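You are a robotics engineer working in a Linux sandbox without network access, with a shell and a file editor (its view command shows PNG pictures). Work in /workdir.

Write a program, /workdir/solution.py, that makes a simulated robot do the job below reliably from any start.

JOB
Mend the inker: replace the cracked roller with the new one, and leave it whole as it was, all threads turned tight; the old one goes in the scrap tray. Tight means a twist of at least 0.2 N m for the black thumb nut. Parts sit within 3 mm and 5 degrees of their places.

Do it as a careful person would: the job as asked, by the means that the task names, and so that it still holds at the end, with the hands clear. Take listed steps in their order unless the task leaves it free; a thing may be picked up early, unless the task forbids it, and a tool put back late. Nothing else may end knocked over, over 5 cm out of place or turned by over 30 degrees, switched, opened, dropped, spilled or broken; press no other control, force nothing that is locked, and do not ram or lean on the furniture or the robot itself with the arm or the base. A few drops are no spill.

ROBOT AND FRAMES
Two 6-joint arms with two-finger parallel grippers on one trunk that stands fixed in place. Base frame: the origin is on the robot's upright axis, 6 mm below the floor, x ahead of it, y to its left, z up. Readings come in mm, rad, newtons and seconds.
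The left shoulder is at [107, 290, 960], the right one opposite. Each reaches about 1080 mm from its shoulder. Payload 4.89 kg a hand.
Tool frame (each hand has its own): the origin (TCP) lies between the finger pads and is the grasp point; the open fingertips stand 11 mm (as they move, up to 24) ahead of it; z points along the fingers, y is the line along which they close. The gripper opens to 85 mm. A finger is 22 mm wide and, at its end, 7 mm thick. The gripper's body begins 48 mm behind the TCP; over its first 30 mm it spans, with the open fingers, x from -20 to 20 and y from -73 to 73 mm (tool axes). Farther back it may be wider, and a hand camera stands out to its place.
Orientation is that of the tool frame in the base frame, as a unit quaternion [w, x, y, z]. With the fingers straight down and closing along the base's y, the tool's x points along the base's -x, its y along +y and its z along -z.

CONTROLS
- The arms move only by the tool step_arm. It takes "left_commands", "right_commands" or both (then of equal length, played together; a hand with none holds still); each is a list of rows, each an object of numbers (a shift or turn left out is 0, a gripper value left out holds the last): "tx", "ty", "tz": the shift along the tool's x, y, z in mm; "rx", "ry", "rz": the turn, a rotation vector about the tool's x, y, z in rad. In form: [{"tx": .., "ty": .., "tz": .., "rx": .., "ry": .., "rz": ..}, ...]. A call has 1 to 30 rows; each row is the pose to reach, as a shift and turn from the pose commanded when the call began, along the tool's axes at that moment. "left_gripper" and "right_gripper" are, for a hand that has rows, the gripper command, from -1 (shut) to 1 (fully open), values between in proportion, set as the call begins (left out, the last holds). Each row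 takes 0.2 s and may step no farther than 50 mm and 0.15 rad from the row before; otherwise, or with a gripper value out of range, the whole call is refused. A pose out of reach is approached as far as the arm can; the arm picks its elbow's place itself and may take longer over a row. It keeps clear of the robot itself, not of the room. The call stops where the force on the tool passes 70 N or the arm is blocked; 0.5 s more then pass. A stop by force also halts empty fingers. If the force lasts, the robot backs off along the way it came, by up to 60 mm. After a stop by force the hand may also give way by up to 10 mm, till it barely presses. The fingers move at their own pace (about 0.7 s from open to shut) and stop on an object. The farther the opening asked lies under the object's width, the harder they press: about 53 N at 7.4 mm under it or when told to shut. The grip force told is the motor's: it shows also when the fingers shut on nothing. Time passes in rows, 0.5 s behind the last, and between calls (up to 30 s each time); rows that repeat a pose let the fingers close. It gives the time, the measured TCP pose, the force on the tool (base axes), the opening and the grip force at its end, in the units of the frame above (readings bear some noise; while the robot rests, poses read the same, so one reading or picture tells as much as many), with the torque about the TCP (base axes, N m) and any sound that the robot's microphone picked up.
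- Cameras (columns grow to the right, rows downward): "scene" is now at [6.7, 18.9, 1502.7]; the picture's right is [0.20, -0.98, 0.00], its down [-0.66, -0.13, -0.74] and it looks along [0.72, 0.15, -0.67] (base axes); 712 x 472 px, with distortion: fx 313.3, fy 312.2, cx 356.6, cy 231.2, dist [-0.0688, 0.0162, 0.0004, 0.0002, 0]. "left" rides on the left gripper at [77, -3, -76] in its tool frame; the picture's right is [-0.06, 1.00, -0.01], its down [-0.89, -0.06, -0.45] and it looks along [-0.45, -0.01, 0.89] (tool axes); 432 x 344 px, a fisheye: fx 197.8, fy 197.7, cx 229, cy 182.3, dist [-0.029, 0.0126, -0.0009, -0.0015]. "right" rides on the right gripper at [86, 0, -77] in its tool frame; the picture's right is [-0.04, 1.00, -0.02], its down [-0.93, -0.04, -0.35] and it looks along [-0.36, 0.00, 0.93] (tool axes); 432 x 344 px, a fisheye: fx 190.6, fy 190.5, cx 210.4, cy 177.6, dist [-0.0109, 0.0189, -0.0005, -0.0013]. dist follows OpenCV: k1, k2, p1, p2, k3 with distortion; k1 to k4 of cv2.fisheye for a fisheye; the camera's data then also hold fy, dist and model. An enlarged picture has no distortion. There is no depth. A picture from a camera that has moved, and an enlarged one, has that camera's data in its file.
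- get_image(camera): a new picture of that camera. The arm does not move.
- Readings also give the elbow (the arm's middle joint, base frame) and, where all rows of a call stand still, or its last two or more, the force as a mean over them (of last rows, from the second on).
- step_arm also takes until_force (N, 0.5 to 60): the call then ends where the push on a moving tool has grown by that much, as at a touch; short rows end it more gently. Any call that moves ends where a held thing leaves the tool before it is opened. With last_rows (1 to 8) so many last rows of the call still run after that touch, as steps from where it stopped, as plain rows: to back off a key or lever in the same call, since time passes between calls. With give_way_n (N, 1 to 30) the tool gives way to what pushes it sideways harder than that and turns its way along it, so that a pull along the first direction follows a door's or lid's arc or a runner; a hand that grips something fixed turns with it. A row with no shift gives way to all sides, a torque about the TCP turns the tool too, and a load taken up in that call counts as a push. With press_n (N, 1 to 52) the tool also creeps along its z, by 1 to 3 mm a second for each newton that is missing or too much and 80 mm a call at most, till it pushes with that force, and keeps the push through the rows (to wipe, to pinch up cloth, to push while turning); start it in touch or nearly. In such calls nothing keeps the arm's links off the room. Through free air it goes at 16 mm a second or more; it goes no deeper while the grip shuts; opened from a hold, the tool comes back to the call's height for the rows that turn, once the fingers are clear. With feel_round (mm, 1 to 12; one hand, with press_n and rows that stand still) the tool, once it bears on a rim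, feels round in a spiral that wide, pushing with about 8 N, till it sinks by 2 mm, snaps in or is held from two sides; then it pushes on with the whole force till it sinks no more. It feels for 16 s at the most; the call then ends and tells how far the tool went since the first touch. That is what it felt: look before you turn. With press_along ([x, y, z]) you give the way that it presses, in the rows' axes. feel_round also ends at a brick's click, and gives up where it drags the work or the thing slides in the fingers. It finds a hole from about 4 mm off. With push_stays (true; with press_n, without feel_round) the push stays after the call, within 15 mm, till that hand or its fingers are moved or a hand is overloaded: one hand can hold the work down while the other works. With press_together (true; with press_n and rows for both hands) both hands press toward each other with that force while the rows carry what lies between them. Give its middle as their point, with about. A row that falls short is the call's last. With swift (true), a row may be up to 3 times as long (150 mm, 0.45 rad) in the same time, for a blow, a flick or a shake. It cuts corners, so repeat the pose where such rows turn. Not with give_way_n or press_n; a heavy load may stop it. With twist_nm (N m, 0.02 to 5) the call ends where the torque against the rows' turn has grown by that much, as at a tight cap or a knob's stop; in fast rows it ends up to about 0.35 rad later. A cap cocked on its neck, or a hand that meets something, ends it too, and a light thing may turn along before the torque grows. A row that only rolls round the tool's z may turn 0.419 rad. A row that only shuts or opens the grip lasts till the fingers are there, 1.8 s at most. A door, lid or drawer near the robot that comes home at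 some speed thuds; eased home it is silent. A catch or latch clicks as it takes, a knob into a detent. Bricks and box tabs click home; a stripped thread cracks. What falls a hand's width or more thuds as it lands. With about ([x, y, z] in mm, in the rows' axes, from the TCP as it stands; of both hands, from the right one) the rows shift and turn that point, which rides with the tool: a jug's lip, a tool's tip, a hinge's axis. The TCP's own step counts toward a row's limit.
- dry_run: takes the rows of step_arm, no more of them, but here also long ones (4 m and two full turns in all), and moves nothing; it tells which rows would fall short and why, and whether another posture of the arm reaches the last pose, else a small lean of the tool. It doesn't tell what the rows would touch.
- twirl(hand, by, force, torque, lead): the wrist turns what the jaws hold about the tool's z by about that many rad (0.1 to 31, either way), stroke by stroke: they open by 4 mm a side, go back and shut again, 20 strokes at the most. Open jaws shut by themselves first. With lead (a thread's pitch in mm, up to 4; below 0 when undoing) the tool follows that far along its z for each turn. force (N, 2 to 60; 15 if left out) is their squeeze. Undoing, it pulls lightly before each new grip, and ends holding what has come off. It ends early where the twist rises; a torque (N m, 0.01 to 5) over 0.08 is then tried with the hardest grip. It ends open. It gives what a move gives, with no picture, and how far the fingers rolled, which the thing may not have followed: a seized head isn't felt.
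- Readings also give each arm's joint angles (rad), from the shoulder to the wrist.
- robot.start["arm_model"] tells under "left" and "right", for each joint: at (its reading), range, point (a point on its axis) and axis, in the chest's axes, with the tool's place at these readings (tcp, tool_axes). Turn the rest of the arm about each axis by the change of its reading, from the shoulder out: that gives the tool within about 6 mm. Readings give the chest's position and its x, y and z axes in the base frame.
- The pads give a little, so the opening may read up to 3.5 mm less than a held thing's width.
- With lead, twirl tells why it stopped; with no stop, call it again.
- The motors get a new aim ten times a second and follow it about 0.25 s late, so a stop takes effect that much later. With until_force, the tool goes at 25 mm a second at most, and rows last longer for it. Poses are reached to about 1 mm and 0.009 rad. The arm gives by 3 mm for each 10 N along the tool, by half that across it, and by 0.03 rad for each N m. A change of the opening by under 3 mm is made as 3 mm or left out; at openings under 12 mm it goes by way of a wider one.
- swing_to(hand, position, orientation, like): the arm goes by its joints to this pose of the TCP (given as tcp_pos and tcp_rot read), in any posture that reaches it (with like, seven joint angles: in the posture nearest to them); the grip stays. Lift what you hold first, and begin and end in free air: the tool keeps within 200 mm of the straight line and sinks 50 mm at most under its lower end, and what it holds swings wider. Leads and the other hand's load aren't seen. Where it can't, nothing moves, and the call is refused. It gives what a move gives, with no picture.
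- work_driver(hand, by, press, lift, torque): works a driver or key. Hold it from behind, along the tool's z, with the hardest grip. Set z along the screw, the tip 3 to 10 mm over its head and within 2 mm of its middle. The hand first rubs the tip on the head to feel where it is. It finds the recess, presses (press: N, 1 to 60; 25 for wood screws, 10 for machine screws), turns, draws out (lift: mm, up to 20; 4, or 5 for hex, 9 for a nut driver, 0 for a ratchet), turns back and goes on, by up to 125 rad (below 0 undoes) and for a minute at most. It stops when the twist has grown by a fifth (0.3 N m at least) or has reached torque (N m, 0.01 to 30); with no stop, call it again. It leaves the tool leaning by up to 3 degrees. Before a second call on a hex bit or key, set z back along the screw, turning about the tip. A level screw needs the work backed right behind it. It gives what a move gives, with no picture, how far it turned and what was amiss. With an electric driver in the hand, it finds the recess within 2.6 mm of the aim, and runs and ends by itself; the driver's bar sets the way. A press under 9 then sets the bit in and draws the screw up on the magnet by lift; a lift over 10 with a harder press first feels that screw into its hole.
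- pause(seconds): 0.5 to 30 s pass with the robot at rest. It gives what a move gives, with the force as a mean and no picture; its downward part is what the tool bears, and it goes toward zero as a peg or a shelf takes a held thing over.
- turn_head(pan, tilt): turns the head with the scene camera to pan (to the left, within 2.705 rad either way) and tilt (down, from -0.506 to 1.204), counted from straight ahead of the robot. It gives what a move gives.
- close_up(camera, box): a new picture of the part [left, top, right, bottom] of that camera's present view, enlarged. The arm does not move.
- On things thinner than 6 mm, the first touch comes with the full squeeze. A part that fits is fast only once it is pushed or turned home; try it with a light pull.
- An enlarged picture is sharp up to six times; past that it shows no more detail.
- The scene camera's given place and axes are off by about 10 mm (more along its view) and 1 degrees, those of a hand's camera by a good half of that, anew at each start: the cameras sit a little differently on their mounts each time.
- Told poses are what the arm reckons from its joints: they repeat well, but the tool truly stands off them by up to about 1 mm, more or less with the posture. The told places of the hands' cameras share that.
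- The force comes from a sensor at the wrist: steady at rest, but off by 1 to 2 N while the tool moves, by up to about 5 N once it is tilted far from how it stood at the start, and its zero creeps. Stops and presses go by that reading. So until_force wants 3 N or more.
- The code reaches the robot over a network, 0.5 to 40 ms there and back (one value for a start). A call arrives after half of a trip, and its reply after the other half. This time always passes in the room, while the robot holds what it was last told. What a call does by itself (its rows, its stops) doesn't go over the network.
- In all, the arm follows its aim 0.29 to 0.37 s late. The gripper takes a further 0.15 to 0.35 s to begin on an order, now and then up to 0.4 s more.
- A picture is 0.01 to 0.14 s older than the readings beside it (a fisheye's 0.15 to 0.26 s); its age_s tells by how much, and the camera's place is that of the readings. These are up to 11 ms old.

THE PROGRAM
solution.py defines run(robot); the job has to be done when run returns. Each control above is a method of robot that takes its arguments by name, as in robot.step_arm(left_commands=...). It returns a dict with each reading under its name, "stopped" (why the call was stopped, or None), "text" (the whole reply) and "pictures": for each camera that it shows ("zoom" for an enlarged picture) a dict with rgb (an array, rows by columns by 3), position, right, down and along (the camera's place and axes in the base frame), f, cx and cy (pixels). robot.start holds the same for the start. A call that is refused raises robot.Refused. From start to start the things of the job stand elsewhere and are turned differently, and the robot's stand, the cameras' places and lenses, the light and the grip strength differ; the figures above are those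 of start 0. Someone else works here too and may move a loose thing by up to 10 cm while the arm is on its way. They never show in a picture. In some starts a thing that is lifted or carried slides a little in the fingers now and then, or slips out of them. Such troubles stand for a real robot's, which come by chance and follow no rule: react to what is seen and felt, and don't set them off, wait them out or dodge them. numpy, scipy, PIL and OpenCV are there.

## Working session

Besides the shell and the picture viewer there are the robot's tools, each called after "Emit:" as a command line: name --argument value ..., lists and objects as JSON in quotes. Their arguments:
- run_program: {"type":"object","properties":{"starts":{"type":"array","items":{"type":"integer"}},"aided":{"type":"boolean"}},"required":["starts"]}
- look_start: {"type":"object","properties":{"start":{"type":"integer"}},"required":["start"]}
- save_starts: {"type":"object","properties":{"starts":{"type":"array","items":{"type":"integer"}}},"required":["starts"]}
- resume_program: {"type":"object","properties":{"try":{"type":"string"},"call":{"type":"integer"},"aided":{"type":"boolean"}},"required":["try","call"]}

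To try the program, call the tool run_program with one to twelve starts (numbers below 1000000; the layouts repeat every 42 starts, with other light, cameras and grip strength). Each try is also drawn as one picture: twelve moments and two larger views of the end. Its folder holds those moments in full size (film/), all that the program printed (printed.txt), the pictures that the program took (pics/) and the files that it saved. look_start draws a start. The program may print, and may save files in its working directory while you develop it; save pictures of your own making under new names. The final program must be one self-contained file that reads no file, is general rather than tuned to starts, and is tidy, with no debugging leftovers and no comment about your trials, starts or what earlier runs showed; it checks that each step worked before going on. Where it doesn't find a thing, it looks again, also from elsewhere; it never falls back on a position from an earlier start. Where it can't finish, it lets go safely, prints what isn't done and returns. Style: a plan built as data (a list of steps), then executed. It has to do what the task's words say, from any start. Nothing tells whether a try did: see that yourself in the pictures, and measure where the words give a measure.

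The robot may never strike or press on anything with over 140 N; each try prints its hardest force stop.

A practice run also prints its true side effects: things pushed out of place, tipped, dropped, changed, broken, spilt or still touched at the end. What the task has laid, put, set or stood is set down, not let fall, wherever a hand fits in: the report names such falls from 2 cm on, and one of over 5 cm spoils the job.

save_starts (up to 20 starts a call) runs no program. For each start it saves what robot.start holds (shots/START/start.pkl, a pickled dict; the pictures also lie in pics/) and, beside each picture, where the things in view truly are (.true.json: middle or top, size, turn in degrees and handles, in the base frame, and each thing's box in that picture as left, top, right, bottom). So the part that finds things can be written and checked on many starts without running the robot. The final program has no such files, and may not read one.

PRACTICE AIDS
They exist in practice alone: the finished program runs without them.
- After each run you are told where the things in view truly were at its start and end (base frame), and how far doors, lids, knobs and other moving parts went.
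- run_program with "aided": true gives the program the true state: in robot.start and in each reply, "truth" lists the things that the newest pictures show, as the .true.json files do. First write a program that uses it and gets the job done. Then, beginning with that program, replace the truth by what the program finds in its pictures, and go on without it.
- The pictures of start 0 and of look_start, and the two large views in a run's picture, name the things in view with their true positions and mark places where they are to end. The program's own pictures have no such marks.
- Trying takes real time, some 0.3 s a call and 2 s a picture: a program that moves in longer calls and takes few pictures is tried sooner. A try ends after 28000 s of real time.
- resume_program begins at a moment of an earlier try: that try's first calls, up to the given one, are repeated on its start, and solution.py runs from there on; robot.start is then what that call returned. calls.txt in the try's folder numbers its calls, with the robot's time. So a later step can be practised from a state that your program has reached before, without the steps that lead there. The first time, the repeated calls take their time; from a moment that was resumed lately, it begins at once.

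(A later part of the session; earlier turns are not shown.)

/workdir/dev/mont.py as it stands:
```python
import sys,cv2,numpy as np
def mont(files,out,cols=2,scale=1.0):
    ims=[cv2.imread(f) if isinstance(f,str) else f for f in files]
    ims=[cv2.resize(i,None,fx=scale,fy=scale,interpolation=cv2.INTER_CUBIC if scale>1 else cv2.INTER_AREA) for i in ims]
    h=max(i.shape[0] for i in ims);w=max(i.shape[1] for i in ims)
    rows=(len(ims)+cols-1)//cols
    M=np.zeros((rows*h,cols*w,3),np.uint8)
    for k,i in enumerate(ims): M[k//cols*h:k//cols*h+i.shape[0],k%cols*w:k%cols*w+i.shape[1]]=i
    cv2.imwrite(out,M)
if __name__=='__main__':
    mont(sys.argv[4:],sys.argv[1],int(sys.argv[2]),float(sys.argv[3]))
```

```bash
cd /workdir && head -c 29000 src/60_bench.py
```

```text
# ---------------------------------------------------------------- what is known of the bench

WORK_HEIGHT = 740.0  # only where the first search begins; the cameras measure the table
HAND_MOUNT = (5, 5, 5, 0.008, 0.008, 0.008, 0)
HEAD_MOUNT = (10, 10, 15, 0.02, 0.02, 0.02, 0)


class Bench:
    """The robot, its cameras and where everything stands."""

    def __init__(self, robot):
        self.robot = robot
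        self.arms = {name: Arm(robot, name) for name in HANDS}
        self.mounts = {name: Placed(None, np.eye(4)) for name in (*HANDS, "scene")}
        self.first = {name: View(robot.start["pictures"][name], mount) for name, mount in self.mounts.items()}
        self.wide = {name: View(robot.start["pictures"][name], mount) for name, mount in self.mounts.items()}
        self.lenses = {name: inverse(arm.pose) @ self.wide[name].told for name, arm in self.arms.items()}
        self.frame = self.rack = self.tray = self.table = None
        self.parts, self.seats, self.lookouts = {}, {}, {}
        self.first_places, self.blocked = [], []

    # Pictures

    def look(self, camera, points=None):
        """A camera's whole picture, or an enlarged one of these points."""
        wide = self.wide[camera]
        if camera in HANDS:
            self.arms[camera].rest()
            wide.told = self.arms[camera].pose @ self.lenses[camera]
        if points is None:
            view = View(self.robot.get_image(camera=camera)["pictures"][camera], wide.mount)
            wide.told = view.told
        else:
            pixels = wide.project(points)
            low = pixels.min(axis=0).clip(0, wide.size - 40)
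            high = pixels.max(axis=0).clip(low + 40, wide.size)
            view = View(self.robot.close_up(camera=camera, box=[int(v) for v in (*low, *high)])["pictures"]["zoom"], wide.mount)
        debug_look(self, camera, view)  #DBG
        return view

    def fingers(self, arm):
        return [Placed(pads_body(arm.opening), arm.pose), Placed(knuckles_body(arm.opening), arm.pose)]

    def things(self, without=None):
        """All things of the job but this part."""
        parts = [part for name, part in self.parts.items() if not without or name != without.name]
        return [thing for thing in (self.frame, self.rack, self.tray) if thing] + parts

    def home(self, arm):
        return shift(520, 600 * arm.side, 1230) @ DOWN

    def face(self, point):
        self.robot.turn_head(pan=float(np.arctan2(point[1], point[0])), tilt=0.75)
        self.robot.pause(seconds=0.5)
        return self.look("scene")

    # The first survey

    def survey(self):
        """Find the inker, the rack, the tray and the other things, and calibrate the cameras on the way."""
        for arm in self.arms.values():
            arm.travel(self.home(arm), opening=85)
        inker, overview, closer = self.spot()
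        views, sights, self.lookouts = [self.first[name] for name in HANDS], [], {"scene": (None, overview)}
        for name, arm in self.arms.items():
            views.append(self.look(name))
            sights += self.calibrate(arm)
            self.measure(arm, inker, sights)
            arm.travel(arm.within_reach(inker.pose @ shift(-150, 230 * arm.side, 400) @ DOWN))
            views.append(self.look(name))
            self.lookouts[name] = arm.aim, views[-1]
            arm.travel(self.home(arm))
        self.register(closer, inker)
        self.furnish(inker)
        self.find_rack(overview, (closer, [inker], []))
        self.first_places = [Placed(part.body, part.pose, part.scale) for part in self.parts.values()]
        self.table = Table(self.frame.pose)
        self.find_tray([overview, *views[2:]])
        self.table.carve([overview, *views], self.things(), self.rack, self.tray)
        debug_survey(self, overview)  #DBG

    def spot(self):
        """The inker as the head sees it, with the pictures that show it."""
        for pan in (0.0, 0.3, -0.3):
            likeness, pose = spot_inker(self.face([np.cos(pan), np.sin(pan)]), WORK_HEIGHT)
            overview = self.face(pose[:3, 3])
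            inker = Placed(self.whole_inker(), pose)
            closer = self.look("scene", apply(pose, block(both(70), both(190), (-20, 220))))
            results = []
            for scale in (0.91, 0.97, 1.03, 1.09):
                inker.scale = scale
                poses = search(closer, inker, [pose @ turn(z=a) for a in (-0.06, 0, 0.06)], grid((40, 24, 0), 4), 4, keep=1)
                score = best_fit(closer, inker, poses, (10, 10, 0, 0.01, 0.01, 0.05, 0.03), widths=(8, 4, 2, 1.5))
                results.append((score, levelled(inker.pose), inker.scale))
            score, inker.pose, inker.scale = max(results, key=lambda r: r[0])
            debug("spot", likeness, [r[0] for r in results], inker.pose[:3, 3], inker.scale)  #DBG
            if likeness > 0.5 and score > 0.5:
                return inker, overview, closer
        raise Trouble("the inker is not to be seen")

    @staticmethod
    def assembly(frame):
        """The parts where they sit in the whole inker."""
        scale, foot, parts = frame.scale, STACK_FOOT, []
        for name, radius in (("cracked roller", 22.0), ("copper roller", 17.85), ("cream roller", 14.1)):
            parts.append(Roller(name, radius, frame.at(z=foot + radius), scale))
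            foot += 2 * radius
        parts.append(Bridge("bridge", frame.at(z=FRAME_TOP + BRIDGE_HALF), scale))
        return parts + [Nut(f"{side} nut", frame.at(y=SIDE[side] * STUD_Y, z=BRIDGE_TOP + NUT_HALF), scale) for side in HANDS]

    def whole_inker(self):
        frame = Placed(frame_body(), np.eye(4))
        return Body(*frame.body.solids, *[apply(part.pose, part.body.solids[0]) for part in self.assembly(frame)])

    def calibrate(self, arm):
        """Find where the hand's camera really sits, by the fingers that it sees."""
        mount, sights = self.mounts[arm.name], []
        for opening in (30, 85):
            arm.grip(opening)
            view = self.look(arm.name, apply(arm.pose, block(both(22), both(opening / 2 + 20), (-30, 35))))
            pads, knuckles = self.fingers(arm)
            sights.append((view, [pads], [knuckles]))
        results = []
        for pose in search(view, pads, [pads.pose], grid((18, 18, 18), 1.5), 1.5, [knuckles], keep=3):
            mount.pose = shift(*view.told[:3, :3].T @ (pads.pose - pose)[:3, 3])
            fit(sights, {mount: HAND_MOUNT})
            results.append((sum(support(v, things[0], others) for v, things, others in sights), mount.pose))
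        mount.pose = max(results, key=lambda r: r[0])[1]
        debug("fingers", arm.name, [r[0] for r in results], motion(mount.pose) * [1, 1, 1, 57, 57, 57])  #DBG
        return sights

    def measure(self, arm, inker, sights):
        """Fit the inker and the hand's camera to views from two sides."""
        for number, bearing in enumerate((0.15, 0.9)):
            arm.travel(arm.within_reach(inker.at(z=100) @ turn(z=-arm.side * bearing) @ turn(y=-0.62) @ DOWN @ shift(-80, 0, -250)))
            view = self.look(arm.name, apply(inker.matrix, block(both(65), both(135), (0, 200))))
            if number == 0:
                across = grid((70, 50, 0), 4) @ arm.pose[:3, :3].T
                poses = search(view, inker, [shift(*d * arm.pose[:3, 2]) @ inker.pose for d in range(-40, 41, 16)], across, 4, keep=3)
                best_fit(view, inker, poses, (10, 10, 10, 0, 0, 0.03, 0), self.fingers(arm), (8, 4, 2))
            sights.append((view, [inker], self.fingers(arm)))
        fit(sights, {inker: (10, 10, 10, 0, 0, 0.03, 0.03), **{self.mounts[name]: HAND_MOUNT for name in HANDS}}, (8, 5, 3, 2, 1.2))
        scores = [support(view, inker, others) for view, _, others in sights[-2:]]
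        debug("measure", arm.name, scores, inker.pose[:3, 3], np.degrees(heading(inker.pose)), inker.scale, motion(self.mounts[arm.name].pose) * [1, 1, 1, 57, 57, 57])  #DBG
        if min(scores) < 0.4:
            raise Trouble("the hand's camera does not confirm the inker")

    def register(self, view, inker):
        """Correct the head's camera so that it sees the inker where the hands do."""
        seen = search(view, inker, [inker.pose], grid((90, 60, 0), 3), 3, keep=1)[0]
        view.mount.pose = view.mount.pose @ shift(*view.pose[:3, :3].T @ (inker.pose - seen)[:3, 3])
        fit([(view, [inker], [])], {view.mount: (20, 20, 30, 0.02, 0.02, 0.02, 0)}, (10, 6, 3, 1.5))

    def furnish(self, inker):
        self.frame = Placed(frame_body(), inker.pose, inker.scale)
        self.parts = {part.name: part for part in self.assembly(self.frame)}
        self.seats = {name: inverse(self.frame.pose) @ part.pose for name, part in self.parts.items()}
        self.seats["new roller"] = self.seats["cracked roller"]
        for part in self.parts.values():
            part.spot, = self.spots(part, "inker")

    def find_rack(self, overview, inker_sight):
        """The rack is searched for round the blue roller that it carries."""
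        scale = self.frame.scale
        red, green, blue = np.moveaxis(overview.tone, 2, 0)
        blueness = blue - 0.7 * red - 0.3 * green
        spots = apply(self.frame.at(z=RACK_SEAT_Z), grid((250, 600, 0), 6))

        def mean_at(points):
            return sample(blueness, overview.project(spots[:, None] + scale * points @ self.frame.pose[:3, :3].T)).mean(axis=1)

        along = np.linspace(-55, 55, 9)
        contrast = mean_at(block((-14, 0, 14), along, (0,))) - np.maximum(*[mean_at(block((x,), along, (0,))) for x in both(50)])
        roller = Roller("new roller", 22.0, placed(self.frame.pose, spots[contrast.argmax()]), scale)
        view = self.look("scene", apply(roller.pose, block((-250, 170), both(170), (-35, 10))))
        rack = Placed(rack_body(), at_height(roller.pose, self.frame.pose[2, 3]), scale)
        poses = search(view, rack, [rack.pose @ turn(z=a) for a in np.arange(-0.2, 0.21, 0.04)], grid((160, 120, 0), 4), 4)
        score = best_fit(view, rack, poses, (5, 5, 0, 0, 0, 0.03, 0), [roller])
        fit([inker_sight, (view, [rack], [roller])], {view.mount: HEAD_MOUNT, rack: (5, 5, 0, 0, 0, 0.02, 0)}, (3, 1.5))
        poses = search(view, roller, [placed(rack.pose, roller.pose[:3, 3])], grid((20, 20, 0), 2), 2, [rack], keep=2)
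        found = best_fit(view, roller, poses, roller.loose, [rack])
        debug("rack", contrast.max(), score, found, rack.pose[:3, 3], np.degrees(heading(rack.pose)), roller.pose[:3, 3], motion(view.mount.pose) * [1, 1, 1, 57, 57, 57])  #DBG
        if min(score, found) < 0.35:
            raise Trouble("the rack with the new roller is not to be seen")
        self.rack, self.parts[roller.name] = rack, roller
        roller.spot = min(self.rack_spots(roller), key=lambda spot: gap(spot.pose, roller.pose))

    def find_tray(self, views):
        pose, width, length = red_rectangle(self.table, views, [self.frame, self.rack, *self.parts.values()])
        if pose is None:
            raise Trouble("the scrap tray is not to be seen")
        self.tray, self.tray_size = Placed(tray_body(width, length), pose), np.array([width, length])

    # Looking at the parts

    def nearby(self, part):
        return [thing for thing in self.things(part) if thing.distance(part.extent(part.pose)).min() < 120]

    def confirm(self, arm, part):
        """Look at a part that lies before the hand and correct its pose; tells whether it is there."""
        view = self.look(arm.name, part.extent(part.pose, 16))
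        others, believed = self.fingers(arm) + self.nearby(part), part.pose
        poses = [believed, *search(view, part, [believed], grid((12, 12, 0), 1), 1, others, keep=2)]
        score = best_fit(view, part, poses, part.loose, others, judge=certainty)
        debug("  confirm", part.name, round(score, 2), motion(inverse(believed) @ part.pose) * [1, 1, 1, 57, 57, 57], part.pose[:3, 3], debug_truth(part.name, part.pose[:3, 3]))  #DBG
        debug_view(view, [part], others, f"{part.name} {score:.2f}")  #DBG
        there = score > 0.7 * part.sure
        if not there:
            part.pose = believed
        return there

    def confirm_tray(self, arm):
        """Whether the hand's camera sees red all over the place where the tray is taken to be."""
        view = self.look(arm.name)
        floor = Placed(Body(self.tray.body.solids[0]), self.tray.pose)
        shown = covered(view, [floor]) & ~covered(view, [*self.fingers(arm), *self.parts.values()], 4)
        share = np.sum(red_pixels(view, 0.16)[shown]) / max(shown.sum(), 1)
        debug("  tray red", round(share, 2), shown.sum(), self.tray.pose[:3, 3], debug_truth("tray"))  #DBG
        debug_view(view, [self.tray], self.fingers(arm), f"tray {share:.2f}")  #DBG
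        return share > 0.8

    def sight(self, arm, part, hold, spot):
        """How the part lies in the hand, and where the same picture shows its spot."""
        goal = spot.pose
        for reach, tilt, step in ((14, 0.3, 1), (44, 0.9, 2)):
            part.pose = arm.pose @ hold
            view = self.look(arm.name, np.vstack([part.extent(pose, reach) for pose in (part.pose, raised(goal, spot.depth))]))
            if not part.fills(arm):
                raise Trouble(f"the {part.name} left the hand")
            fingers = self.fingers(arm)
            tilts = [arm.pose @ placed(turn(y=a) @ hold, hold[:3, 3]) for a in np.arange(-tilt, tilt + 0.01, 0.05)]
            offsets = grid((reach, 0, 10 * step), step) @ arm.pose[:3, :3].T
            poses = [arm.pose @ hold, *search(view, part, tilts, offsets, step, fingers, keep=2 * step)]
            score = best_fit(view, part, poses, part.gripped, fingers, judge=certainty)
            debug("  in hand", part.name, round(score, 2), motion(inverse(arm.pose @ hold) @ part.pose) * [1, 1, 1, 57, 57, 57], part.pose[:3, 3], debug_truth(part.name, part.pose[:3, 3]))  #DBG
            debug_view(view, [part], fingers, f"held {score:.2f}")  #DBG
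            if score > part.sure - 0.05:
                break
        if score < 0.3:
            raise Trouble(f"the {part.name} is not to be seen in the hand")
        if spot.holder in (self.frame, self.rack):
            holder = Placed(spot.holder.body, spot.holder.pose, spot.holder.scale)
            fit([(view, [holder], [*fingers, *self.parts.values()])], {holder: (1.5, 1.5, 0.5, 0, 0, 0.004, 0)})
            goal = holder.pose @ inverse(spot.holder.pose) @ goal
            debug("  holder", round(support(view, holder, [*fingers, *self.parts.values()]), 2), motion(inverse(spot.holder.pose) @ holder.pose) * [1, 1, 1, 57, 57, 57])  #DBG
            debug_view(view, [part, holder], [*fingers, *self.parts.values()], f"held {score:.2f}")  #DBG
        return inverse(arm.pose) @ part.pose, goal

    # Finding a part that was moved or dropped

    def find(self, part):
        """Follow one lead after the other, till a hand's camera is sure of the part."""
        last, results = levelled(part.pose), []
        for point in self.leads(part):
            if all(np.linalg.norm(point - tried) > 30 for _, _, tried in results):
                results.append((*self.examine(copy(part), placed(last, point)), point))
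                if results[-1][0] > part.sure:
                    break
        score, pose, _ = max(results, key=lambda r: r[0])
        if score < 0.7 * part.sure:
            raise Trouble(f"the {part.name} is not to be found")
        part.settle(pose)
        part.spot = Spot(part.pose, None, 0.0)
        for seat in self.seats_for(part):
            x, y, z = (pose - seat.pose)[:3, 3]
            if np.hypot(x, y) < 5 and -5 < z < seat.depth and not part.lie:
                part.spot = seat._replace(depth=seat.depth - z)
        debug("  found", part.name, round(score, 2), pose[:3, 3], np.degrees(rotvec(pose)), part.lie, part.spot.depth, debug_truth(part.name, pose[:3, 3]))  #DBG

    def leads(self, part):
        """Points on which the part may rest: its seats, and what has changed since the first survey."""
        last, table = part.pose[:3, 3], self.frame.pose[2, 3]
        top = self.frame.at(z=BRIDGE_TOP if isinstance(part, Nut) else FRAME_TOP)[2, 3]
        seats = [at_height(seat.pose, top if seat.holder is self.frame else table + 20)[:3, 3] for seat in self.seats_for(part)]
        seats.sort(key=lambda seat: np.hypot(*(seat - last)[:2]))
        yield from (seat for seat in seats if np.hypot(*(seat - last)[:2]) < 20)
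        size = 2 * np.prod(np.ptp(part.hull_points(), axis=0)[:2])
        excused = self.first_places + [other for other in self.parts.values() if other is not part]
        for camera, (tool, before) in self.lookouts.items():
            if camera in HANDS:
                self.go(self.arms[camera], tool, 85)
            else:
                self.park(*self.arms.values())
            patches = self.table.changes(before, self.look(camera), excused)
            patches.sort(key=lambda patch: abs(np.log(patch[1] / size)) + np.hypot(*(patch[0] - last)[:2]) / 150)
            debug("  patches", camera, [(p[:2].round(), a) for p, a in patches[:6]], debug_truth(part.name, last))  #DBG
            yield from (middle + 4 * UP for middle, area in patches[:3] if area > 0.04 * size)
        yield from [np.r_[last[:2], table + 4], *seats]

    def viewpoints(self, part, point):
        """Ways to look at this point, the best first: the cost, the hand, its pose and the line of sight."""
        options, things = [], self.things(part)
        for arm, bearing, lean, distance in product(self.arms.values(), (0, -0.7, 0.7, -1.4, 1.4), (0, 0.3, 0.6), (130, 200, 280)):
            tool = placed(self.frame.pose, point) @ turn(z=bearing) @ turn(y=-lean) @ DOWN @ shift(-50, 0, -distance)
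            line = (tool @ self.lenses[arm.name])[:3, 3] - point
            ray = point + np.linspace(0.2, 0.9, 15)[:, None] * line
            hidden = np.minimum(self.frame.distance(ray), self.table.distance(ray)[0]).min() < 8
            options.append((self.crowding(arm, tool, 85, things) + distance / 100 + lean + 4 * hidden, arm, tool, unit(line)))
        return sorted((option for option in options if option[0] < 12), key=lambda option: option[0])

    def examine(self, part, ground):
        """Look for the part round the origin of ground, from two sides; gives the best pose with its certainty."""
        guesses = [(part.rests(ground, lie, part.yaws), grid((60, 60, 0), 3)) for lie in part.lies]
        for seat in self.seats_for(part):
            if np.hypot(*(seat.pose - ground)[:2, 3]) < 45:
                heights = block((0,), (0,), np.arange(0, seat.depth + 5, 2))
                guesses.append(([seat.pose @ turn(x=a) for a in np.arange(-0.3, 0.31, 0.05)], heights))
        middles = np.array([guesses[i][0][0][:3, 3] for i in (0, -1)])
        options, span = self.viewpoints(part, middles.mean(axis=0)), 45 + 0.8 * part.hull_points().max()
        if not options:
            return 0.0, ground

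        def look_from(arm, tool, points):
            self.go(arm, tool, 85)
            return self.look(arm.name, points), [part], self.fingers(arm) + self.things(part)

        _, arm, tool, line = options[0]
        view, _, others = first = look_from(arm, tool, np.vstack([m + block(both(span), both(span), both(20)) for m in middles]))
        poses = [pose for poses, offsets in guesses for pose in search(view, part, poses, offsets, 3, others, keep=3)]
        score = best_fit(view, part, poses, part.astray, others, (8, 4, 2, 1.2), certainty)
        debug("  examine", ground[:3, 3], round(score, 2), part.pose[:3, 3], np.degrees(rotvec(part.pose)))  #DBG
        debug_view(view, [part], others, f"examine {score:.2f}")  #DBG
        if score < 0.5 * part.sure:
            return score, part.pose
        _, arm, tool, _ = min(options, key=lambda option: option[0] + (option[1] is not arm) + 25 * max(option[3] @ line, 0.75))
        return self.weigh(part, [first, look_from(arm, tool, part.extent(part.pose, 25))], ground)

    def weigh(self, part, sights, ground):
        """The certainty and the pose that suits both sights best, and neither floats nor sinks into anything."""
        def judged(pose, resting):
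            part.settle(pose)
            spreads = (*part.loose[:2], 3, *part.loose[3:]) if resting else part.astray
            fit(sights, {part: spreads}, (6, 3, 1.5) if resting else (16, 10, 6, 3, 1.5))
            score = np.mean([certainty(view, part, others) for view, _, others in sights])
            misfit = max(self.overlap(part), resting * abs((part.pose - pose)[2, 3]))
            debug("   weigh", round(part.lie, 2), round(score, 2), round(misfit, 1), part.pose[:3, 3])  #DBG
            return score * np.exp(-(misfit / 4) ** 2) * (1.0 if resting else 0.7), score * np.exp(-(misfit / 6) ** 4), part.pose

        results = [judged(part.pose, False)]
        below = np.linspace(part.pose[:3, 3], at_height(part.pose, self.frame.pose[2, 3])[:3, 3], 400)
        solid = np.min([thing.distance(below) for thing in self.things(part)], axis=0) < 0
        ground = placed(ground, below[solid.argmax() if solid.any() else -1])
        poses = [seat.pose for seat in self.seats_for(part) if gap(seat.pose, part.pose)[0] < 15]
        view, _, others = sights[-1]
        for lie in part.lies:
            poses += search(view, part, part.rests(ground, lie, part.yaws), grid((12, 12, 0), 1.5), 2.0, others, keep=1)
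        _, score, part.pose = max(results + [judged(pose, True) for pose in poses], key=lambda r: r[0])
        debug_view(view, [part], others, f"second {score:.2f}")  #DBG
        return score, part.pose

    def overlap(self, part):
        """How deep the part, at its pose, would reach into the table or into other things."""
        points = apply(part.matrix, np.vstack([part.body.corners, *[solid.mean(axis=0) for solid in part.body.solids]]))
        depths = [-thing.distance(points).min() for thing in (self.frame, self.rack)] + [self.frame.pose[2, 3] - points[:, 2].min()]
        return max(depths + [-other.distance(part.pose[None, :3, 3])[0] for name, other in self.parts.items() if name != part.name])

    # Places for the parts

    def spots(self, part, place):
        """Where the part can go in this place, the best first."""
        if place == "inker":
            seat = self.seats[part.name]
            return [Spot(self.frame.pose @ seat, self.frame, part.scale * part.free_at - seat[2, 3])]
        if place == "tray":
            return [Spot(self.tray.at(z=TRAY_FLOOR + part.foot), self.tray, TRAY_RIM - TRAY_FLOOR)]
        if not isinstance(part, Roller):
            return [part.spot] if isinstance(part, Bridge) and part.lie else self.free_spots(part)
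        return self.rack_spots(part) + [spot._replace(cost=spot.cost + 3) for spot in self.free_spots(part)]

    def seats_for(self, part):
        return self.spots(part, "inker") + (self.rack_spots(part) if isinstance(part, Roller) else [])

    def lies_in(self, part, place):
        """Whether the part, as last seen, is where it has to end in this place."""
        if place == "tray":
            x, y, z = np.abs(inverse(self.tray.pose) @ part.pose)[:3, 3]
            return x < self.tray_size[0] / 2 and y < self.tray_size[1] / 2 and z < TRAY_FLOOR + part.foot + 8
        if place == "aside":
            return part.spot.holder is self.rack and close(part.pose, part.spot.pose, 4, 0.08)
        distance, angle = gap(part.pose, self.frame.pose @ self.seats[part.name])
        return distance < 3 and (part.tight if isinstance(part, Nut) else angle < 0.06)

    def rack_spots(self, part):
        seats = [self.rack.at(x, 0, RACK_SEAT_Z) for x in RACK_SEATS]
        return [Spot(seat, self.rack, part.scale * (RACK_TOP + BEARING - RACK_SEAT_Z), 0.1 * rank) for rank, seat in enumerate(seats)
                if all(other.distance(seat[None, :3, 3]) > 25 for name, other in self.parts.items() if name != part.name)]

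    def free_spots(self, part):
        """Bare places on the table, near the inker's front and apart from the edge and from other things."""
        offsets = grid((220, 480, 0), 15)
        middles = apply(self.frame.pose, offsets)
        footprint = part.hull_points()[::2] * [1, 1, 0] @ self.frame.pose[:3, :3].T
        points = (middles[:, None] + footprint + 8 * UP).reshape(-1, 3)
        room = np.min([self.table.room(points), *[thing.distance(points) for thing in self.things(part)]], axis=0)
        room = room.reshape(len(middles), -1).min(axis=1)
        handy = (-110, 0.6 * self.seats[part.name][1, 3], 0)
        costs = np.linalg.norm(offsets - handy, axis=1) / 200 + (40 - room).clip(0) / 12
        spots = []
        for _ in range(14):
            best = np.argmin(np.where(room > 15, costs, IMPOSSIBLE))
            if room[best] > 15:
                spots += [Spot(pose, None, 0.0, costs[best]) for pose in part.set_downs(placed(self.frame.pose, middles[best]))]
            room[np.linalg.norm(offsets - offsets[best], axis=1) < 70] = 0
        return spots

    # Room to move

    def crowding(self, arm, tool, opening, things, load=None):
        """What speaks against this tool pose: about 1 for each limit that is just kept."""
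        spare, roll, links = arm.posture(tool)
        if spare < 3 or abs(roll) > ROLL_LIMIT:
            return IMPOSSIBLE
        tips, rest = hand_points(opening)
        points = apply(tool, np.vstack([tips, rest] if load is None else [tips, rest, tips, load]))
        near = [thing.distance(points) for thing in things if np.hypot(*(thing.pose - tool)[:2, 3]) < 300]
        room = np.min([points[:, 2] - self.frame.pose[2, 3], *near], axis=0)
        bones = np.linspace(links[:, :3], links[:, 3:6], 8).reshape(-1, 3)
        girth = np.tile(links[:, 6], 8)
        arm_room = (np.minimum(self.frame.distance(bones), bones[:, 2] - self.frame.pose[2, 3]) - girth).min()
        shortfalls = [(12 - spare) / 8, (1.0 - room[:len(tips)].min()) / 0.5, (4 - room[len(tips):].min()) / 2, (20 - arm_room) / 6]
        clear = np.array([self.table.distance(points).min(axis=1), (self.table.distance(bones) - girth).min(axis=1)])
        hindrance = 4 * np.logaddexp(0, (8 - clear) / 6) + 0.3 * np.logaddexp(0, (50 - clear) / 20)
        failures = sum(close(tool, pose, 6, 0.1) for pose in self.blocked)
        return float(np.exp(np.minimum(shortfalls, 8)).sum() + np.sum(hindrance * [0.8, 0.2]) + 3 * failures)

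    def go(self, arm, goal, opening=None, part=None, hold=None):
        """Take the hand, with what it holds, to a pose in free air."""
        self.park(*[other for other in self.arms.values() if other is not arm])
        arm.travel(*self.route(arm, goal, opening or arm.opening, part, hold), opening=opening)

    def park(self, *arms):
        for arm in arms:
            if gap(arm.pose, self.home(arm))[0] > 20:
                arm.travel(*self.route(arm, self.home(arm), arm.opening))

    def route(self, arm, goal, opening, part=None, hold=None):
        """Up, across and down, no higher than is needed."""
        if gap(arm.aim, goal)[0] < 25 and gap(arm.aim, goal)[1] < 0.3:
            return [goal]
        load = apply(hold, part.hull_points()) if part else np.zeros((0, 3))
        things = self.things(part) + [Placed(Body(block(both(35), both(112), (0, 200))), self.frame.pose, self.frame.scale)]
        routes = []
        for height in (0, 120, 180, 250, 290, 340, 380):
            level = self.frame.pose[2, 3] + height
            ends = [arm.within_reach(at_height(p, level)) if p[2, 3] < level else p for p in (arm.aim, goal)]
            across = max(self.crowding(arm, raised(p, -6), opening, things, load) for p in arm.way(*ends, 20))
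            upright = max(self.crowding(arm, p, opening, things[:-1], load) for p in arm.way(arm.aim, ends[0]) + arm.way(goal, ends[1]))
            routes.append((across + upright + height / 300, ends))
            if across < 0.2:
                break
        ends = min(routes, key=lambda r: r[0])[1]
        debug("  route", np.array([r[0] for r in routes]))  #DBG
        return [p for p in ends if p is not arm.aim and p is not goal] + [goal]
```

```bash
cd /workdir && tail -c +29001 src/60_bench.py; cat src/70_job.py
```

```text
# ---------------------------------------------------------------- choosing hand and grasp

# How a part goes from where it is to a spot: the tool's pose is the part's pose @ spin @ grasp.
Choice = namedtuple("Choice", "cost spot spin")


def sweep(bench, arm, nut, grasp, pose):
    """The longest stroke round a nut on its stud: its cost, its first spin and its angle, anticlockwise."""
    tools = [pose @ spin @ grasp for spin in nut.spins]
    things, count = bench.things(nut), len(tools)
    costs = np.array([bench.crowding(arm, tool, nut.gape, things) + IMPOSSIBLE * (arm.posture(raised(tool, 20))[0] < 2) for tool in tools])
    runs = [(costs.take(range(first, first + steps + 1), mode="wrap").max() + 0.7 * count / steps, first, steps)
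            for first in range(count) for steps in range(6, count)]
    cost, first, steps = min(runs)
    return cost + 2 * (grasp[2, 2] > -0.999), nut.spins[first], 2 * np.pi * steps / count


def choose_spin(bench, arm, part, grasp, spots, limit=IMPOSSIBLE):
    """The best of these spots for the part in this grasp, and how the hand is turned round the part there."""
    best, things = Choice(limit, None, None), bench.things(part)
    for spot in spots:
        if spot.cost >= best.cost or arm.posture(placed(DOWN, spot.pose[:3, 3]))[0] < -250:
            continue
        if isinstance(part, Nut) and spot.holder is bench.frame:
            cost, spin, angle = sweep(bench, arm, part, grasp, spot.pose)
            return Choice(cost, spot, spin @ turn(z=angle / 2)) if cost < limit else best
        options = []
        for spin in part.spins:
            tool = spot.pose @ spin @ grasp
            options.append((spot.cost + 5 * (1 + tool[2, 2]) + 0.1 * (1 + tool[:2, 0] @ unit(tool[:2, 3] - arm.base[:2])), spin))
        for cost, spin in sorted(options, key=lambda option: option[0]):
            if cost >= best.cost:
                break
            (over, near, tool), worst = part.approach(spot.pose @ spin @ grasp), 0.0
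            for pose, opening in ((tool, part.gape), (tool, 2 * part.half), (near, part.gape),
                                  (raised(tool, spot.depth + 8), 2 * part.half), (None, part.gape)):
                if cost + worst < best.cost:
                    worst = max(worst, bench.crowding(arm, arm.within_reach(over) if pose is None else pose, opening, things))
            if cost + worst < best.cost:
                best = Choice(cost + worst, spot, spin)
    return best


def choose_grasp(bench, part, spots):
    """The hand, the grasp and the spin for taking the part so that it can go to one of these spots."""
    best, source = (IMPOSSIBLE, None, None, None), [part.spot._replace(pose=part.pose, cost=0.0)]
    for cost, grasp in sorted(part.grasps(), key=lambda pair: pair[0]):
        for arm in bench.arms.values():
            start = choose_spin(bench, arm, part, grasp, source, best[0] - cost) if cost < best[0] else None
            if start and start.spot:
                end = choose_spin(bench, arm, part, grasp, spots, best[0] - cost - start.cost)
                if end.spot:
                    best = cost + start.cost + end.cost, arm, grasp, start.spin
    debug("  choice", round(best[0], 2), best[1] and (best[1].name, motion(best[2] @ DOWN), np.degrees(rotvec(best[3]))))  #DBG
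    return best


def choose_meeting(bench, giver, taker, bridge, hold):
    """Where two hands, slanting in from either side, pass the bridge: the cost, its pose and the taker's grasp."""
    best, spots, things = (IMPOSSIBLE, None, None), bench.free_spots(bridge), bench.things(bridge)
    given = inverse(hold)
    for cost, grasp in bridge.grasps(list(product((0, 30, -30, 45), (*both(28), *both(45))))):
        a, b = given[:3, 2], grasp[:3, 2]
        apart = abs((given @ shift(z=24) - grasp @ shift(z=24))[1, 3])
        if a @ b < -0.6 or apart < 48:
            continue
        cost = cost / 4 + 4 * max(0.0, -a @ b) + choose_spin(bench, taker, bridge, grasp, spots).cost
        for spot, height, yaw in product(spots[:4], (170, 270, 380), (0.0, 0.35, -0.35)):
            if cost + height / 200 < best[0]:
                upright, _ = Rotation.align_vectors([-UP, [0, -giver.side, 0]], [unit(a + b), unit(a - b)])
                pose = placed(turn(z=yaw) @ turn(*upright.as_rotvec()), spot.pose[:3, 3] + height * UP)
                crowding = bench.crowding(giver, pose @ given, bridge.gape, things, apply(hold, bridge.hull_points()))
                crowding += bench.crowding(giver, pose @ given @ shift(z=-80), bridge.gape, things)
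                crowding += sum(bench.crowding(taker, pose @ grasp @ shift(z=z), bridge.gape, things) for z in (0, -80))
                total = cost + height / 200 + abs(yaw) + abs(pose[1, 3]) / 200 + crowding
                best = min(best, (total, pose, grasp), key=lambda option: option[0])
    debug("  meeting", best[0], best[1] is not None and (motion(best[1]), motion(best[2] @ DOWN)))  #DBG
    return best


# ---------------------------------------------------------------- the work

ATTEMPTS, TOO_CROWDED, LONGEST_THREAD = 6, 60.0, 70.0
FIRM_TWIST, LEAST_TWIST = 0.36, 0.26  # N m: what is aimed at, and what will do where the pads slip


class Fitter:
    """Moves the parts. While a hand carries one, hold is the part's pose in that hand."""

    def __init__(self, bench):
        self.bench, self.arm, self.grasp, self.hold = bench, None, None, None

    def bring(self, name, place):
        """Move a part to a place. After a mishap, see how things stand and go on from there."""
        part, failed_puts = self.bench.parts[name], 0
        for attempt in range(ATTEMPTS):
            try:
                if attempt:
                    self.recover(part)
                    if self.hold is None and self.bench.lies_in(part, place):
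                        return
                if self.hold is not None and (part.lie or failed_puts >= 2):
                    self.put(part, "aside")
                while part.lie:
                    self.take(part, "aside")
                    self.put(part, "aside")
                if self.hold is None:
                    failed_puts = 0
                    self.take(part, place)
                failed_puts += 1
                self.put(part, place)
                return
            except Trouble as trouble:
                print(f"Mishap: {trouble}.")
                debug("MISHAP", _CALLS[0], trouble)  #DBG
                debug_save(f"m{_CALLS[0]}", debug_state(self.bench))  #DBG
        raise Trouble(f"the {name} could not be moved")

    def recover(self, part):
        """Unless the hand still carries the part, draw the hand back and find the part again."""
        arm = self.arm
        if arm:
            arm.rest()
            if self.hold is not None and part.fills(arm):
                return
            if self.hold is not None:
                part.pose, self.hold = placed(part.spot.pose, arm.pose[:3, 3]), None
            self.arm = None
            arm.grip(part.gape)
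            back = arm.aim @ shift(z=-20)
            arm.travel(arm.within_reach(back), arm.within_reach(raised(back, 30)), pace=15)
        self.bench.find(part)

    def threaded(self, part, spot):
        return isinstance(part, Nut) and spot.holder is self.bench.frame

    def take(self, part, place):
        bench = self.bench
        cost, arm, grasp, spin = choose_grasp(bench, part, bench.spots(part, place))
        if cost > TOO_CROWDED:
            raise Trouble(f"no hand has room to move the {part.name}")
        self.arm, self.grasp = arm, grasp
        bench.go(arm, arm.within_reach(part.approach(part.pose @ spin @ grasp)[0]), part.gape)
        if not bench.confirm(arm, part):
            raise Trouble(f"the {part.name} is not where it was")
        _, near, tool = part.approach(part.pose @ spin @ grasp)
        if arm.feel(6, (near, 10), (between(near, tool, 0.8), 5), (tool, 2.5)):
            bench.blocked.append(tool)
            raise Trouble(f"the fingers met something on their way to the {part.name}")
        if self.threaded(part, part.spot):
            self.unscrew(part)
        else:
            arm.grip(0)
        if not part.fills(arm):
            raise Trouble(f"the fingers missed the {part.name}")
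        start = between(arm.aim, arm.pose, 0.7)
        free = raised(start, part.spot.depth + 6)
        if arm.feel(25, (raised(start, 2), 2), (free, 10), (arm.within_reach(raised(free, 12)), 10)):
            arm.feel(40, (start, 5))
            raise Trouble(f"the {part.name} did not come up")
        self.hold = inverse(grasp)

    def hand_over(self, bridge):
        """The other hand takes the overturned bridge by its upper face."""
        bench, giver = self.bench, self.arm
        taker, = (arm for arm in bench.arms.values() if arm is not giver)
        righted = copy(bridge)
        righted.settle(bench.frame.pose)
        cost, pose, grasp = choose_meeting(bench, giver, taker, righted, self.hold)
        if cost > TOO_CROWDED:
            raise Trouble("the hands have no room to right the bridge")
        bench.go(giver, pose @ inverse(self.hold), None, bridge, self.hold)
        self.hold, _ = bench.sight(giver, bridge, self.hold, Spot(pose, None, 0.0))
        tool = giver.pose @ self.hold @ grasp
        taker.travel(*bench.route(taker, tool @ shift(z=-80), righted.gape), opening=righted.gape)
        if not taker.feel(6, (tool, 10)):
            taker.grip(0)
        if righted.fills(taker):
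            self.arm, self.hold = taker, inverse(grasp)
        leaver, gape = (giver, bridge.gape) if self.arm is taker else (taker, righted.gape)
        if self.arm is taker:
            bridge.settle(righted.pose)
        leaver.grip(gape)
        leaver.travel(leaver.aim @ shift(z=-80), pace=15)
        if bridge.lie:
            raise Trouble("the other hand missed the bridge")

    def put(self, part, place):
        if isinstance(part, Bridge) and part.lie:
            self.hand_over(part)
        arm, bench = self.arm, self.bench
        spot, goal, tool = self.present(part, place)
        slack = spot.depth - 3 if self.threaded(part, spot) else 2.5 if spot.holder in (bench.frame, bench.rack) else 6
        if self.lower(part, tool, spot, slack) > slack:
            bench.blocked.append(tool)
            arm.feel(25, (at_height(arm.aim, tool[2, 3] + spot.depth + 12), 10))
            raise Trouble(f"the {part.name} does not go down")
        hold, self.hold = self.hold, None
        part.spot = spot
        part.settle(goal)
        if self.threaded(part, spot):
            self.screw_down(part, hold)
        over, near, _ = part.approach(arm.aim)
        arm.grip(part.gape)
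        arm.travel(near, arm.within_reach(over), pace=15)
        self.arm = None
        if not bench.confirm(arm, part) or spot.holder and not bench.lies_in(part, place):
            raise Trouble(f"the {part.name} did not stay in its place")

    def present(self, part, place):
        """Carry the part over a spot in this place. Gives the spot, and the part's and the tool's pose there."""
        arm, bench = self.arm, self.bench
        for _ in range(4):
            cost, spot, spin = choose_spin(bench, arm, part, inverse(self.hold), bench.spots(part, place))
            if cost > TOO_CROWDED:
                break
            hover = raised(spot.pose @ spin @ inverse(self.hold), spot.depth + (28 if self.threaded(part, spot) else 20))
            bench.go(arm, arm.within_reach(hover), None, part, self.hold)
            before = self.hold
            self.hold, goal = bench.sight(arm, part, before, spot)
            if spot.holder is bench.tray and not bench.confirm_tray(arm):
                bench.go(arm, arm.within_reach(raised(hover, 220)), None, part, self.hold)
                bench.find_tray([bench.look(arm.name), bench.look("scene")])
            elif close(before, self.hold, 5, 0.06):
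                return spot, goal, goal @ spin @ inverse(self.hold)
        raise Trouble(f"the hand finds no room for the {part.name}")

    def lower(self, part, tool, spot, slack):
        """Go straight down toward this pose, letting the seat guide the part; tells how far above it the hand ends."""
        arm, seat = self.arm, tool[2, 3]
        arm.travel(raised(tool, spot.depth + 7), pace=10)
        if spot.holder is self.bench.frame:
            self.line_up(part, tool)
        for force in (6, 9, 13, 18) if spot.holder in (self.bench.frame, self.bench.rack) else (5,):
            stages = [(spot.depth - 5, 1.5)] if spot.holder is self.bench.frame else []
            legs = [(at_height(arm.aim, seat + z), pace) for z, pace in [*stages, (4, 10), (-7, 1.2)] if seat + z < arm.aim[2, 3]]
            touched = arm.feel(force, *legs)
            debug("  lowered", touched, (arm.pose - tool)[:3, 3])  #DBG
            if not touched or arm.pose[2, 3] - seat < slack:
                break
        if not part.fills(arm):
            raise Trouble(f"the {part.name} left the hand")
        return arm.pose[2, 3] - seat

    def line_up(self, part, tool):
        """Sink a little at a time, till the readings put the part's ends right over their places."""
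        arm, ends = self.arm, apply(self.hold, part.hull_points())
        for _ in range(3):
            debug("  line up", np.abs(apply(arm.pose, ends) - apply(tool, ends))[:, :2].max())  #DBG
            if np.abs(apply(arm.pose, ends) - apply(tool, ends))[:, :2].max() < 0.5:
                break
            correction = inverse(arm.pose) @ at_height(tool, arm.pose[2, 3])
            arm.travel(raised(arm.aim @ nudge(0.6 * motion(correction)), -1.4))

    # The thumb nuts

    def angle_to(self, hold, pose):
        """How far the hand has to turn round a nut, within the wrist's range, to give it this pose's heading."""
        arm = self.arm
        angle = rotvec(inverse(arm.aim @ hold) @ pose)[2]
        roll = arm.posture(arm.aim)[1] - arm.posture(pose @ inverse(hold))[1]
        return angle + 2 * np.pi * np.round((roll - angle) / (2 * np.pi))

    def is_held_down(self):
        """Try the nut with a light pull."""
        arm = self.arm
        height = arm.pose[2, 3]
        arm.rise(3.0, rows=3)
        debug("  pull", arm.pose[2, 3] - height, arm.force)  #DBG
        return arm.pose[2, 3] - height < 1.2

    def unscrew(self, nut):
        arm, hold, turned = self.arm, inverse(self.grasp), 0.0
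        _, spin, stroke = sweep(self.bench, arm, nut, self.grasp, nut.pose)
        while turned < LONGEST_THREAD:
            arm.grip(0)
            if not nut.fills(arm):
                return
            angle, nut.tight = self.angle_to(hold, nut.pose @ spin @ turn(z=stroke)), False
            arm.screw(hold, angle, PITCH * angle / (2 * np.pi))
            if not self.is_held_down():
                nut.spot = nut.spot._replace(depth=nut.spot.depth - (arm.pose @ hold - nut.pose)[2, 3])
                return
            turned += angle
            nut.thread = max(nut.thread, turned)
            arm.rise(-3.0)
            arm.screw(hold, -stroke, opening=nut.gape - 6)
        raise Trouble(f"the {nut.name} does not come off")

    def screw_down(self, nut, carried):
        """Start the thread, spin the nut down as far as it is known to run free, and tighten it."""
        arm, hold, light = self.arm, inverse(self.grasp), self.arm.opening - 2.4

        def spin_on(hold, angle):
            arm.rise(-1.0)
            arm.screw(hold, -angle, -PITCH * angle / (2 * np.pi))
            return angle

        def reach_back(opening):
            angle = self.angle_to(hold, nut.pose @ spin @ turn(z=stroke))
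            arm.screw(hold, angle, (nut.pose - arm.aim @ hold)[2, 3] + 2, opening=nut.gape - 6)
            zero = arm.twist(hold)
            arm.grip(opening)
            if abs(arm.opening - light - 2.4) > 2.6:
                raise Trouble(f"the {nut.name} is not on its stud")
            return zero

        turned = spin_on(carried, -self.angle_to(carried, nut.pose @ sweep(self.bench, arm, nut, inverse(carried), nut.pose)[1]))
        arm.grip(nut.gape - 6)
        arm.travel(placed(levelled(arm.aim @ carried), nut.pose[:3, 3] + 2 * UP) @ self.grasp)
        _, spin, stroke = sweep(self.bench, arm, nut, self.grasp, nut.pose)
        while turned < nut.thread - 2.5:
            reach_back(light)
            turned += spin_on(hold, min(stroke, nut.thread - 1.2 - turned))
        while turned < LONGEST_THREAD and not nut.tight:
            nut.tight = self.tighten(hold, stroke, reach_back(0))
            turned += stroke
        if not nut.tight:
            raise Trouble(f"the {nut.name} does not get tight")

    def tighten(self, hold, stroke, zero):
        """Turn on step by step, feeling the twist after each; tells whether the nut got tight."""
        twists = [0.0]
        while stroke > 0.03:
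            step = min(stroke, np.clip((FIRM_TWIST - twists[-1]) / 2, 0.04, 0.17))
            self.arm.screw(hold, -step, -PITCH * step / (2 * np.pi), pace=0.09)
            stroke -= step
            twists.append(self.arm.twist(hold) - zero)
            if twists[-1] > FIRM_TWIST or sum(twist > LEAST_TWIST for twist in twists) >= 8:
                debug("  twist", len(twists), np.array(twists[-10:]))  #DBG
                return True
        return False

    def withdraw(self, name):
        """Set down what a hand may still carry, and take the hands clear."""
        part = self.bench.parts.get(name)
        for _ in range(2):
            with suppress(Trouble):
                if self.hold is not None:
                    self.put(part, "aside")
        with suppress(Trouble):
            if self.hold is not None:
                self.arm.feel(5, (at_height(self.arm.aim, self.bench.frame.pose[2, 3]), 10))
        with suppress(Trouble):
            if self.arm:
                self.arm.grip(part.gape)
                self.arm.travel(self.arm.within_reach(self.arm.aim @ shift(z=-40)), pace=15)
        with suppress(Trouble):
            if self.bench.table:
                self.bench.park(*self.bench.arms.values())


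# Each step takes a part to a place: aside (rack or table), the scrap tray or its seat in the inker.
PLAN = [
    ("left nut", "aside"),
    ("right nut", "aside"),
    ("bridge", "aside"),
    ("cream roller", "aside"),
    ("copper roller", "aside"),
    ("cracked roller", "tray"),
    ("new roller", "inker"),
    ("copper roller", "inker"),
    ("cream roller", "inker"),
    ("bridge", "inker"),
    ("left nut", "inker"),
    ("right nut", "inker"),
]


def run(robot):
    robot = Spy(robot)  #DBG
    bench = Bench(robot)
    fitter, steps = Fitter(bench), list(PLAN)
    try:
        bench.survey()
        while steps:
            debug_step(bench, *steps[0])  #DBG
            fitter.bring(*steps[0])
            steps.pop(0)
        print("The inker is mended.")
    except Trouble as trouble:
        print(f"Stopped: {trouble}. Not done:", "; ".join(f"{name} to {place}" for name, place in steps))
    fitter.withdraw(steps[0][0] if steps else None)
```

```bash
cd /workdir && cat dev/dbg.py dev/ed.py dev/lib.py
```

```text
import pickle as _pickle, time as _time
_T0 = _time.time()
_LOG = open('log.txt', 'w')
np.set_printoptions(precision=2, suppress=True, linewidth=200)
def debug(*a):
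    print(*a, file=_LOG, flush=True)
def debug_call(arm, rows, options):
    r = arm.reply
    extra = [l for l in r['text'].split('\n') if not l.startswith(('left', 'right', 'chest', 'head', 'time', 'stopped'))]
    debug('   ', '#%d' % _CALLS[0], r['time'], arm.name[0], len(rows), {k.replace(arm.name + '_', ''): (round(v, 2) if isinstance(v, float) else v) for k, v in options.items()}, arm.pose[:3, 3], 'err', arm.pose[:3, 3] - arm.aim[:3, 3], round(gap(arm.pose, arm.aim)[1], 3), 'F', arm.force, 'M', arm.moment, 'w', arm.opening, arm.squeeze, (arm.stopped or '').replace('the force on the tool changed by as much as was asked', 'TOUCH')[:200], extra or '')
def debug_save(name, obj):
    _pickle.dump(obj, open(name + '.pkl', 'wb'))
_N = [0]
_TRUTH = {}
def debug_look(b, camera, view):
    _N[0] += 1
    view.number = _N[0]
    arm = b.arms.get(camera)
    state = lambda t: (t.pose, t.scale)
    debug_save('v%03d' % _N[0], dict(camera=camera, rgb=view.rgb, told=view.told, focal=view.focal, centre=view.centre, model=view.model, dist=view.dist, mount=view.mount.pose,
        tool=arm and arm.pose, opening=arm and arm.opening, parts={n: state(p) for n, p in b.parts.items()}, frame=b.frame and state(b.frame), rack=b.rack and state(b.rack), tray=b.tray and (b.tray.pose, b.tray_size)))
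    debug('  view', _N[0], camera)
def debug_truth(name, point=None):
    key = {'cream roller': 'cream rider roller', 'bridge': 'aluminium bridge', 'left nut': 'black thumb nut', 'right nut': 'black thumb nut', 'tray': 'scrap tray inside'}.get(name, name)
    c = [t for t in _TRUTH.get('now', []) if t['name'] == key]
    if not c: return ''
    t = min(c, key=lambda t: 0 if point is None else np.linalg.norm(np.array(t.get('centre', t.get('top'))) - point))
    return f"truth {t.get('centre', t.get('top'))} yaw {t['yaw'] + 90} tilt {t.get('tilt')}"
_CALLS = [0]
class Spy:
    def __init__(s, robot): s._r = robot
    def __getattr__(s, n):
        a = getattr(s._r, n)
        if n in ('start', 'Refused'): return a
        def f(**k):
            _CALLS[0] += 1
            r = a(**k)
            if n in ('get_image', 'close_up'): _TRUTH['now'] = r.get('truth', [])
            return r
        return f
def debug_survey(b, overview):
    tb = b.table
    im = sample(overview.rgb, overview.project(tb.cells))[..., ::-1]
    out = [im]
    for h in tb.heights:
        hm = cv2.applyColorMap((h.clip(0) * 0.8).astype(np.uint8), cv2.COLORMAP_JET); hm[h <= 0] = 0; hm[tb.bare & (h <= 0)] = 128; out.append(hm)
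    out = np.hstack([o[::-1, ::-1] for o in out]); cv2.imwrite('map.png', out)
    debug('tray', b.tray.pose[:3, 3], np.degrees(heading(b.tray.pose)), b.tray_size)
    return out
def debug_view(view, things, others=(), tag=''):
    z = 2 if view.rgb.shape[1] < 500 else 1.5
    im = cv2.resize(np.ascontiguousarray(view.rgb[..., ::-1]), None, fx=z, fy=z, interpolation=cv2.INTER_CUBIC)
    for t, col in zip(things, [(0, 255, 255), (255, 0, 255), (0, 255, 0), (255, 255, 0)] * 3):
        l, n = outline(view, t, [*things, *others], spacing=5)
        for p in view.project(apply(t.matrix, l)): cv2.circle(im, tuple(np.round(((p + .5) * z - .5) * 16).astype(int).tolist()), 14, col, -1, cv2.LINE_AA, 4)
    cv2.putText(im, f'{view.number} {tag}', (4, 26), 0, 0.9, (0, 0, 255), 2)
    cv2.imwrite('o%03d.jpg' % view.number, im)
def debug_mask(view, change, changed):
    cv2.imwrite('c%03d.png' % view.number, np.hstack([(change * 600).clip(0, 255), changed * 255]).astype(np.uint8)[::-1, ::-1])
def debug_state(b):
    hn = lambda h: None if h is None else 'frame' if h is b.frame else 'rack' if h is b.rack else 'tray'
    return dict(mounts={n: m.pose for n, m in b.mounts.items()}, frame=(b.frame.pose, b.frame.scale), rack=b.rack.pose, tray=(b.tray.pose, b.tray_size), table=dict(b.table.__dict__),
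        parts={n: (p.pose, p.spot.pose, hn(p.spot.holder), p.spot.depth, {k: v for k, v in p.__dict__.items() if k not in ('body', 'pose', 'spot', 'half', 'foot', 'gape', 'depths')}) for n, p in b.parts.items()}, start=getattr(b, '_start', None) or {k: v for k, v in b.robot.start.items()},
        scene=b.wide['scene'].told)
def debug_restore(robot, st):
    class R: start = st['start']
    b = Bench(R); b.robot = robot; b._start = st['start']
    for a in b.arms.values():
        a.robot = robot
        if robot: a.note({**robot.start, 'stopped': None}); a.aim = a.pose
    for n, m in b.mounts.items(): m.pose = st['mounts'][n]
    b.wide['scene'].told = st['scene']
    b.furnish(Placed(None, *st['frame'])); k = b.frame.scale
    b.rack = Placed(rack_body(), st['rack'], k); b.tray = Placed(tray_body(*st['tray'][1]), st['tray'][0]); b.tray_size = st['tray'][1]
    b.table = Table(b.frame.pose); b.table.__dict__.update(st['table'])
    b.parts['new roller'] = Roller('new roller', 22.0, np.eye(4), k)
    for n, (pose, sp, h, d, rest) in st['parts'].items():
        b.parts[n].__dict__.update(rest); b.parts[n].pose = pose; b.parts[n].spot = Spot(sp, h and getattr(b, h), d)
    return b
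_STEP = [0]
def debug_step(b, *what):
    debug('STEP', _STEP[0], *what, 'calls', _CALLS[0], 'wall', round(_time.time() - _T0), 'cpu', round(_time.process_time()))
    debug_save('s%02d' % _STEP[0], debug_state(b)); _STEP[0] += 1
def sub(path, old, new, n=1):
    path=__import__('glob').glob(f'/workdir/src/{path}*')[0] if path[0].isdigit() else path
    s=open(path).read(); assert s.count(old)==n,(path,old,s.count(old)); open(path,'w').write(s.replace(old,new))
def cut(path, start, end, new):
    path=__import__('glob').glob(f'/workdir/src/{path}*')[0] if path[0].isdigit() else path
    s=open(path).read(); assert s.count(start)==1,(start,s.count(start)); a=s.index(start); b=s.index(end,a+1) if end else len(s); open(path,'w').write(s[:a]+new+s[b:])
import glob,os,sys,pickle
for _f in sorted(glob.glob('/workdir/src/*.py')): exec(compile(open(_f).read(),_f,'exec'))
sys.path.insert(0,'/workdir/dev')
from mont import mont
np.set_printoptions(precision=2, suppress=True, linewidth=200)
def debug(*a): print(*a)
def debug_save(*a): pass
def debug_view(*a,**k): pass
def draw(view,things,others=(),z=2,gain=1.0):
    im=cv2.resize(np.ascontiguousarray(view.rgb[...,::-1]),None,fx=z,fy=z,interpolation=cv2.INTER_CUBIC)
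    if gain!=1: im=(255*(im/255.)**(1/gain)).astype(np.uint8)
    for t,col in zip(things,[(0,255,255),(255,0,255),(0,255,0),(255,255,0)]*3):
        l,n=outline(view,t,[*things,*others],spacing=4)
        for p in view.project(apply(t.matrix,l)): cv2.circle(im,tuple(np.round(((p+.5)*z-.5)*16).astype(int)),12,col,-1,cv2.LINE_AA,4)
    return im
def vec(p): return np.r_[p[:3,3],np.degrees(rotvec(p))]
def load_state(path):
    s=open('/workdir/dev/dbg.py').read(); exec(s[s.index('def debug_restore'):s.index('_STEP = ')],globals())
    return debug_restore(None,pickle.load(open(path,'rb')))
def load_view(path):
    d=pickle.load(open(path,'rb')); T=d['told']
    v=View(dict(rgb=d['rgb'],position=T[:3,3],right=T[:3,0],down=T[:3,1],along=T[:3,2],f=d['focal'][0],fy=d['focal'][1],cx=d['centre'][0]+PIXEL_OFFSET,cy=d['centre'][1]+PIXEL_OFFSET,model=d['model'],dist=d['dist']),Placed(None,d['mount']))
    v.d=d; v.number=0
    if d['tool'] is not None: v.fingers=[Placed(pads_body(d['opening']),d['tool']),Placed(knuckles_body(d['opening']),d['tool'])]
    return v
```

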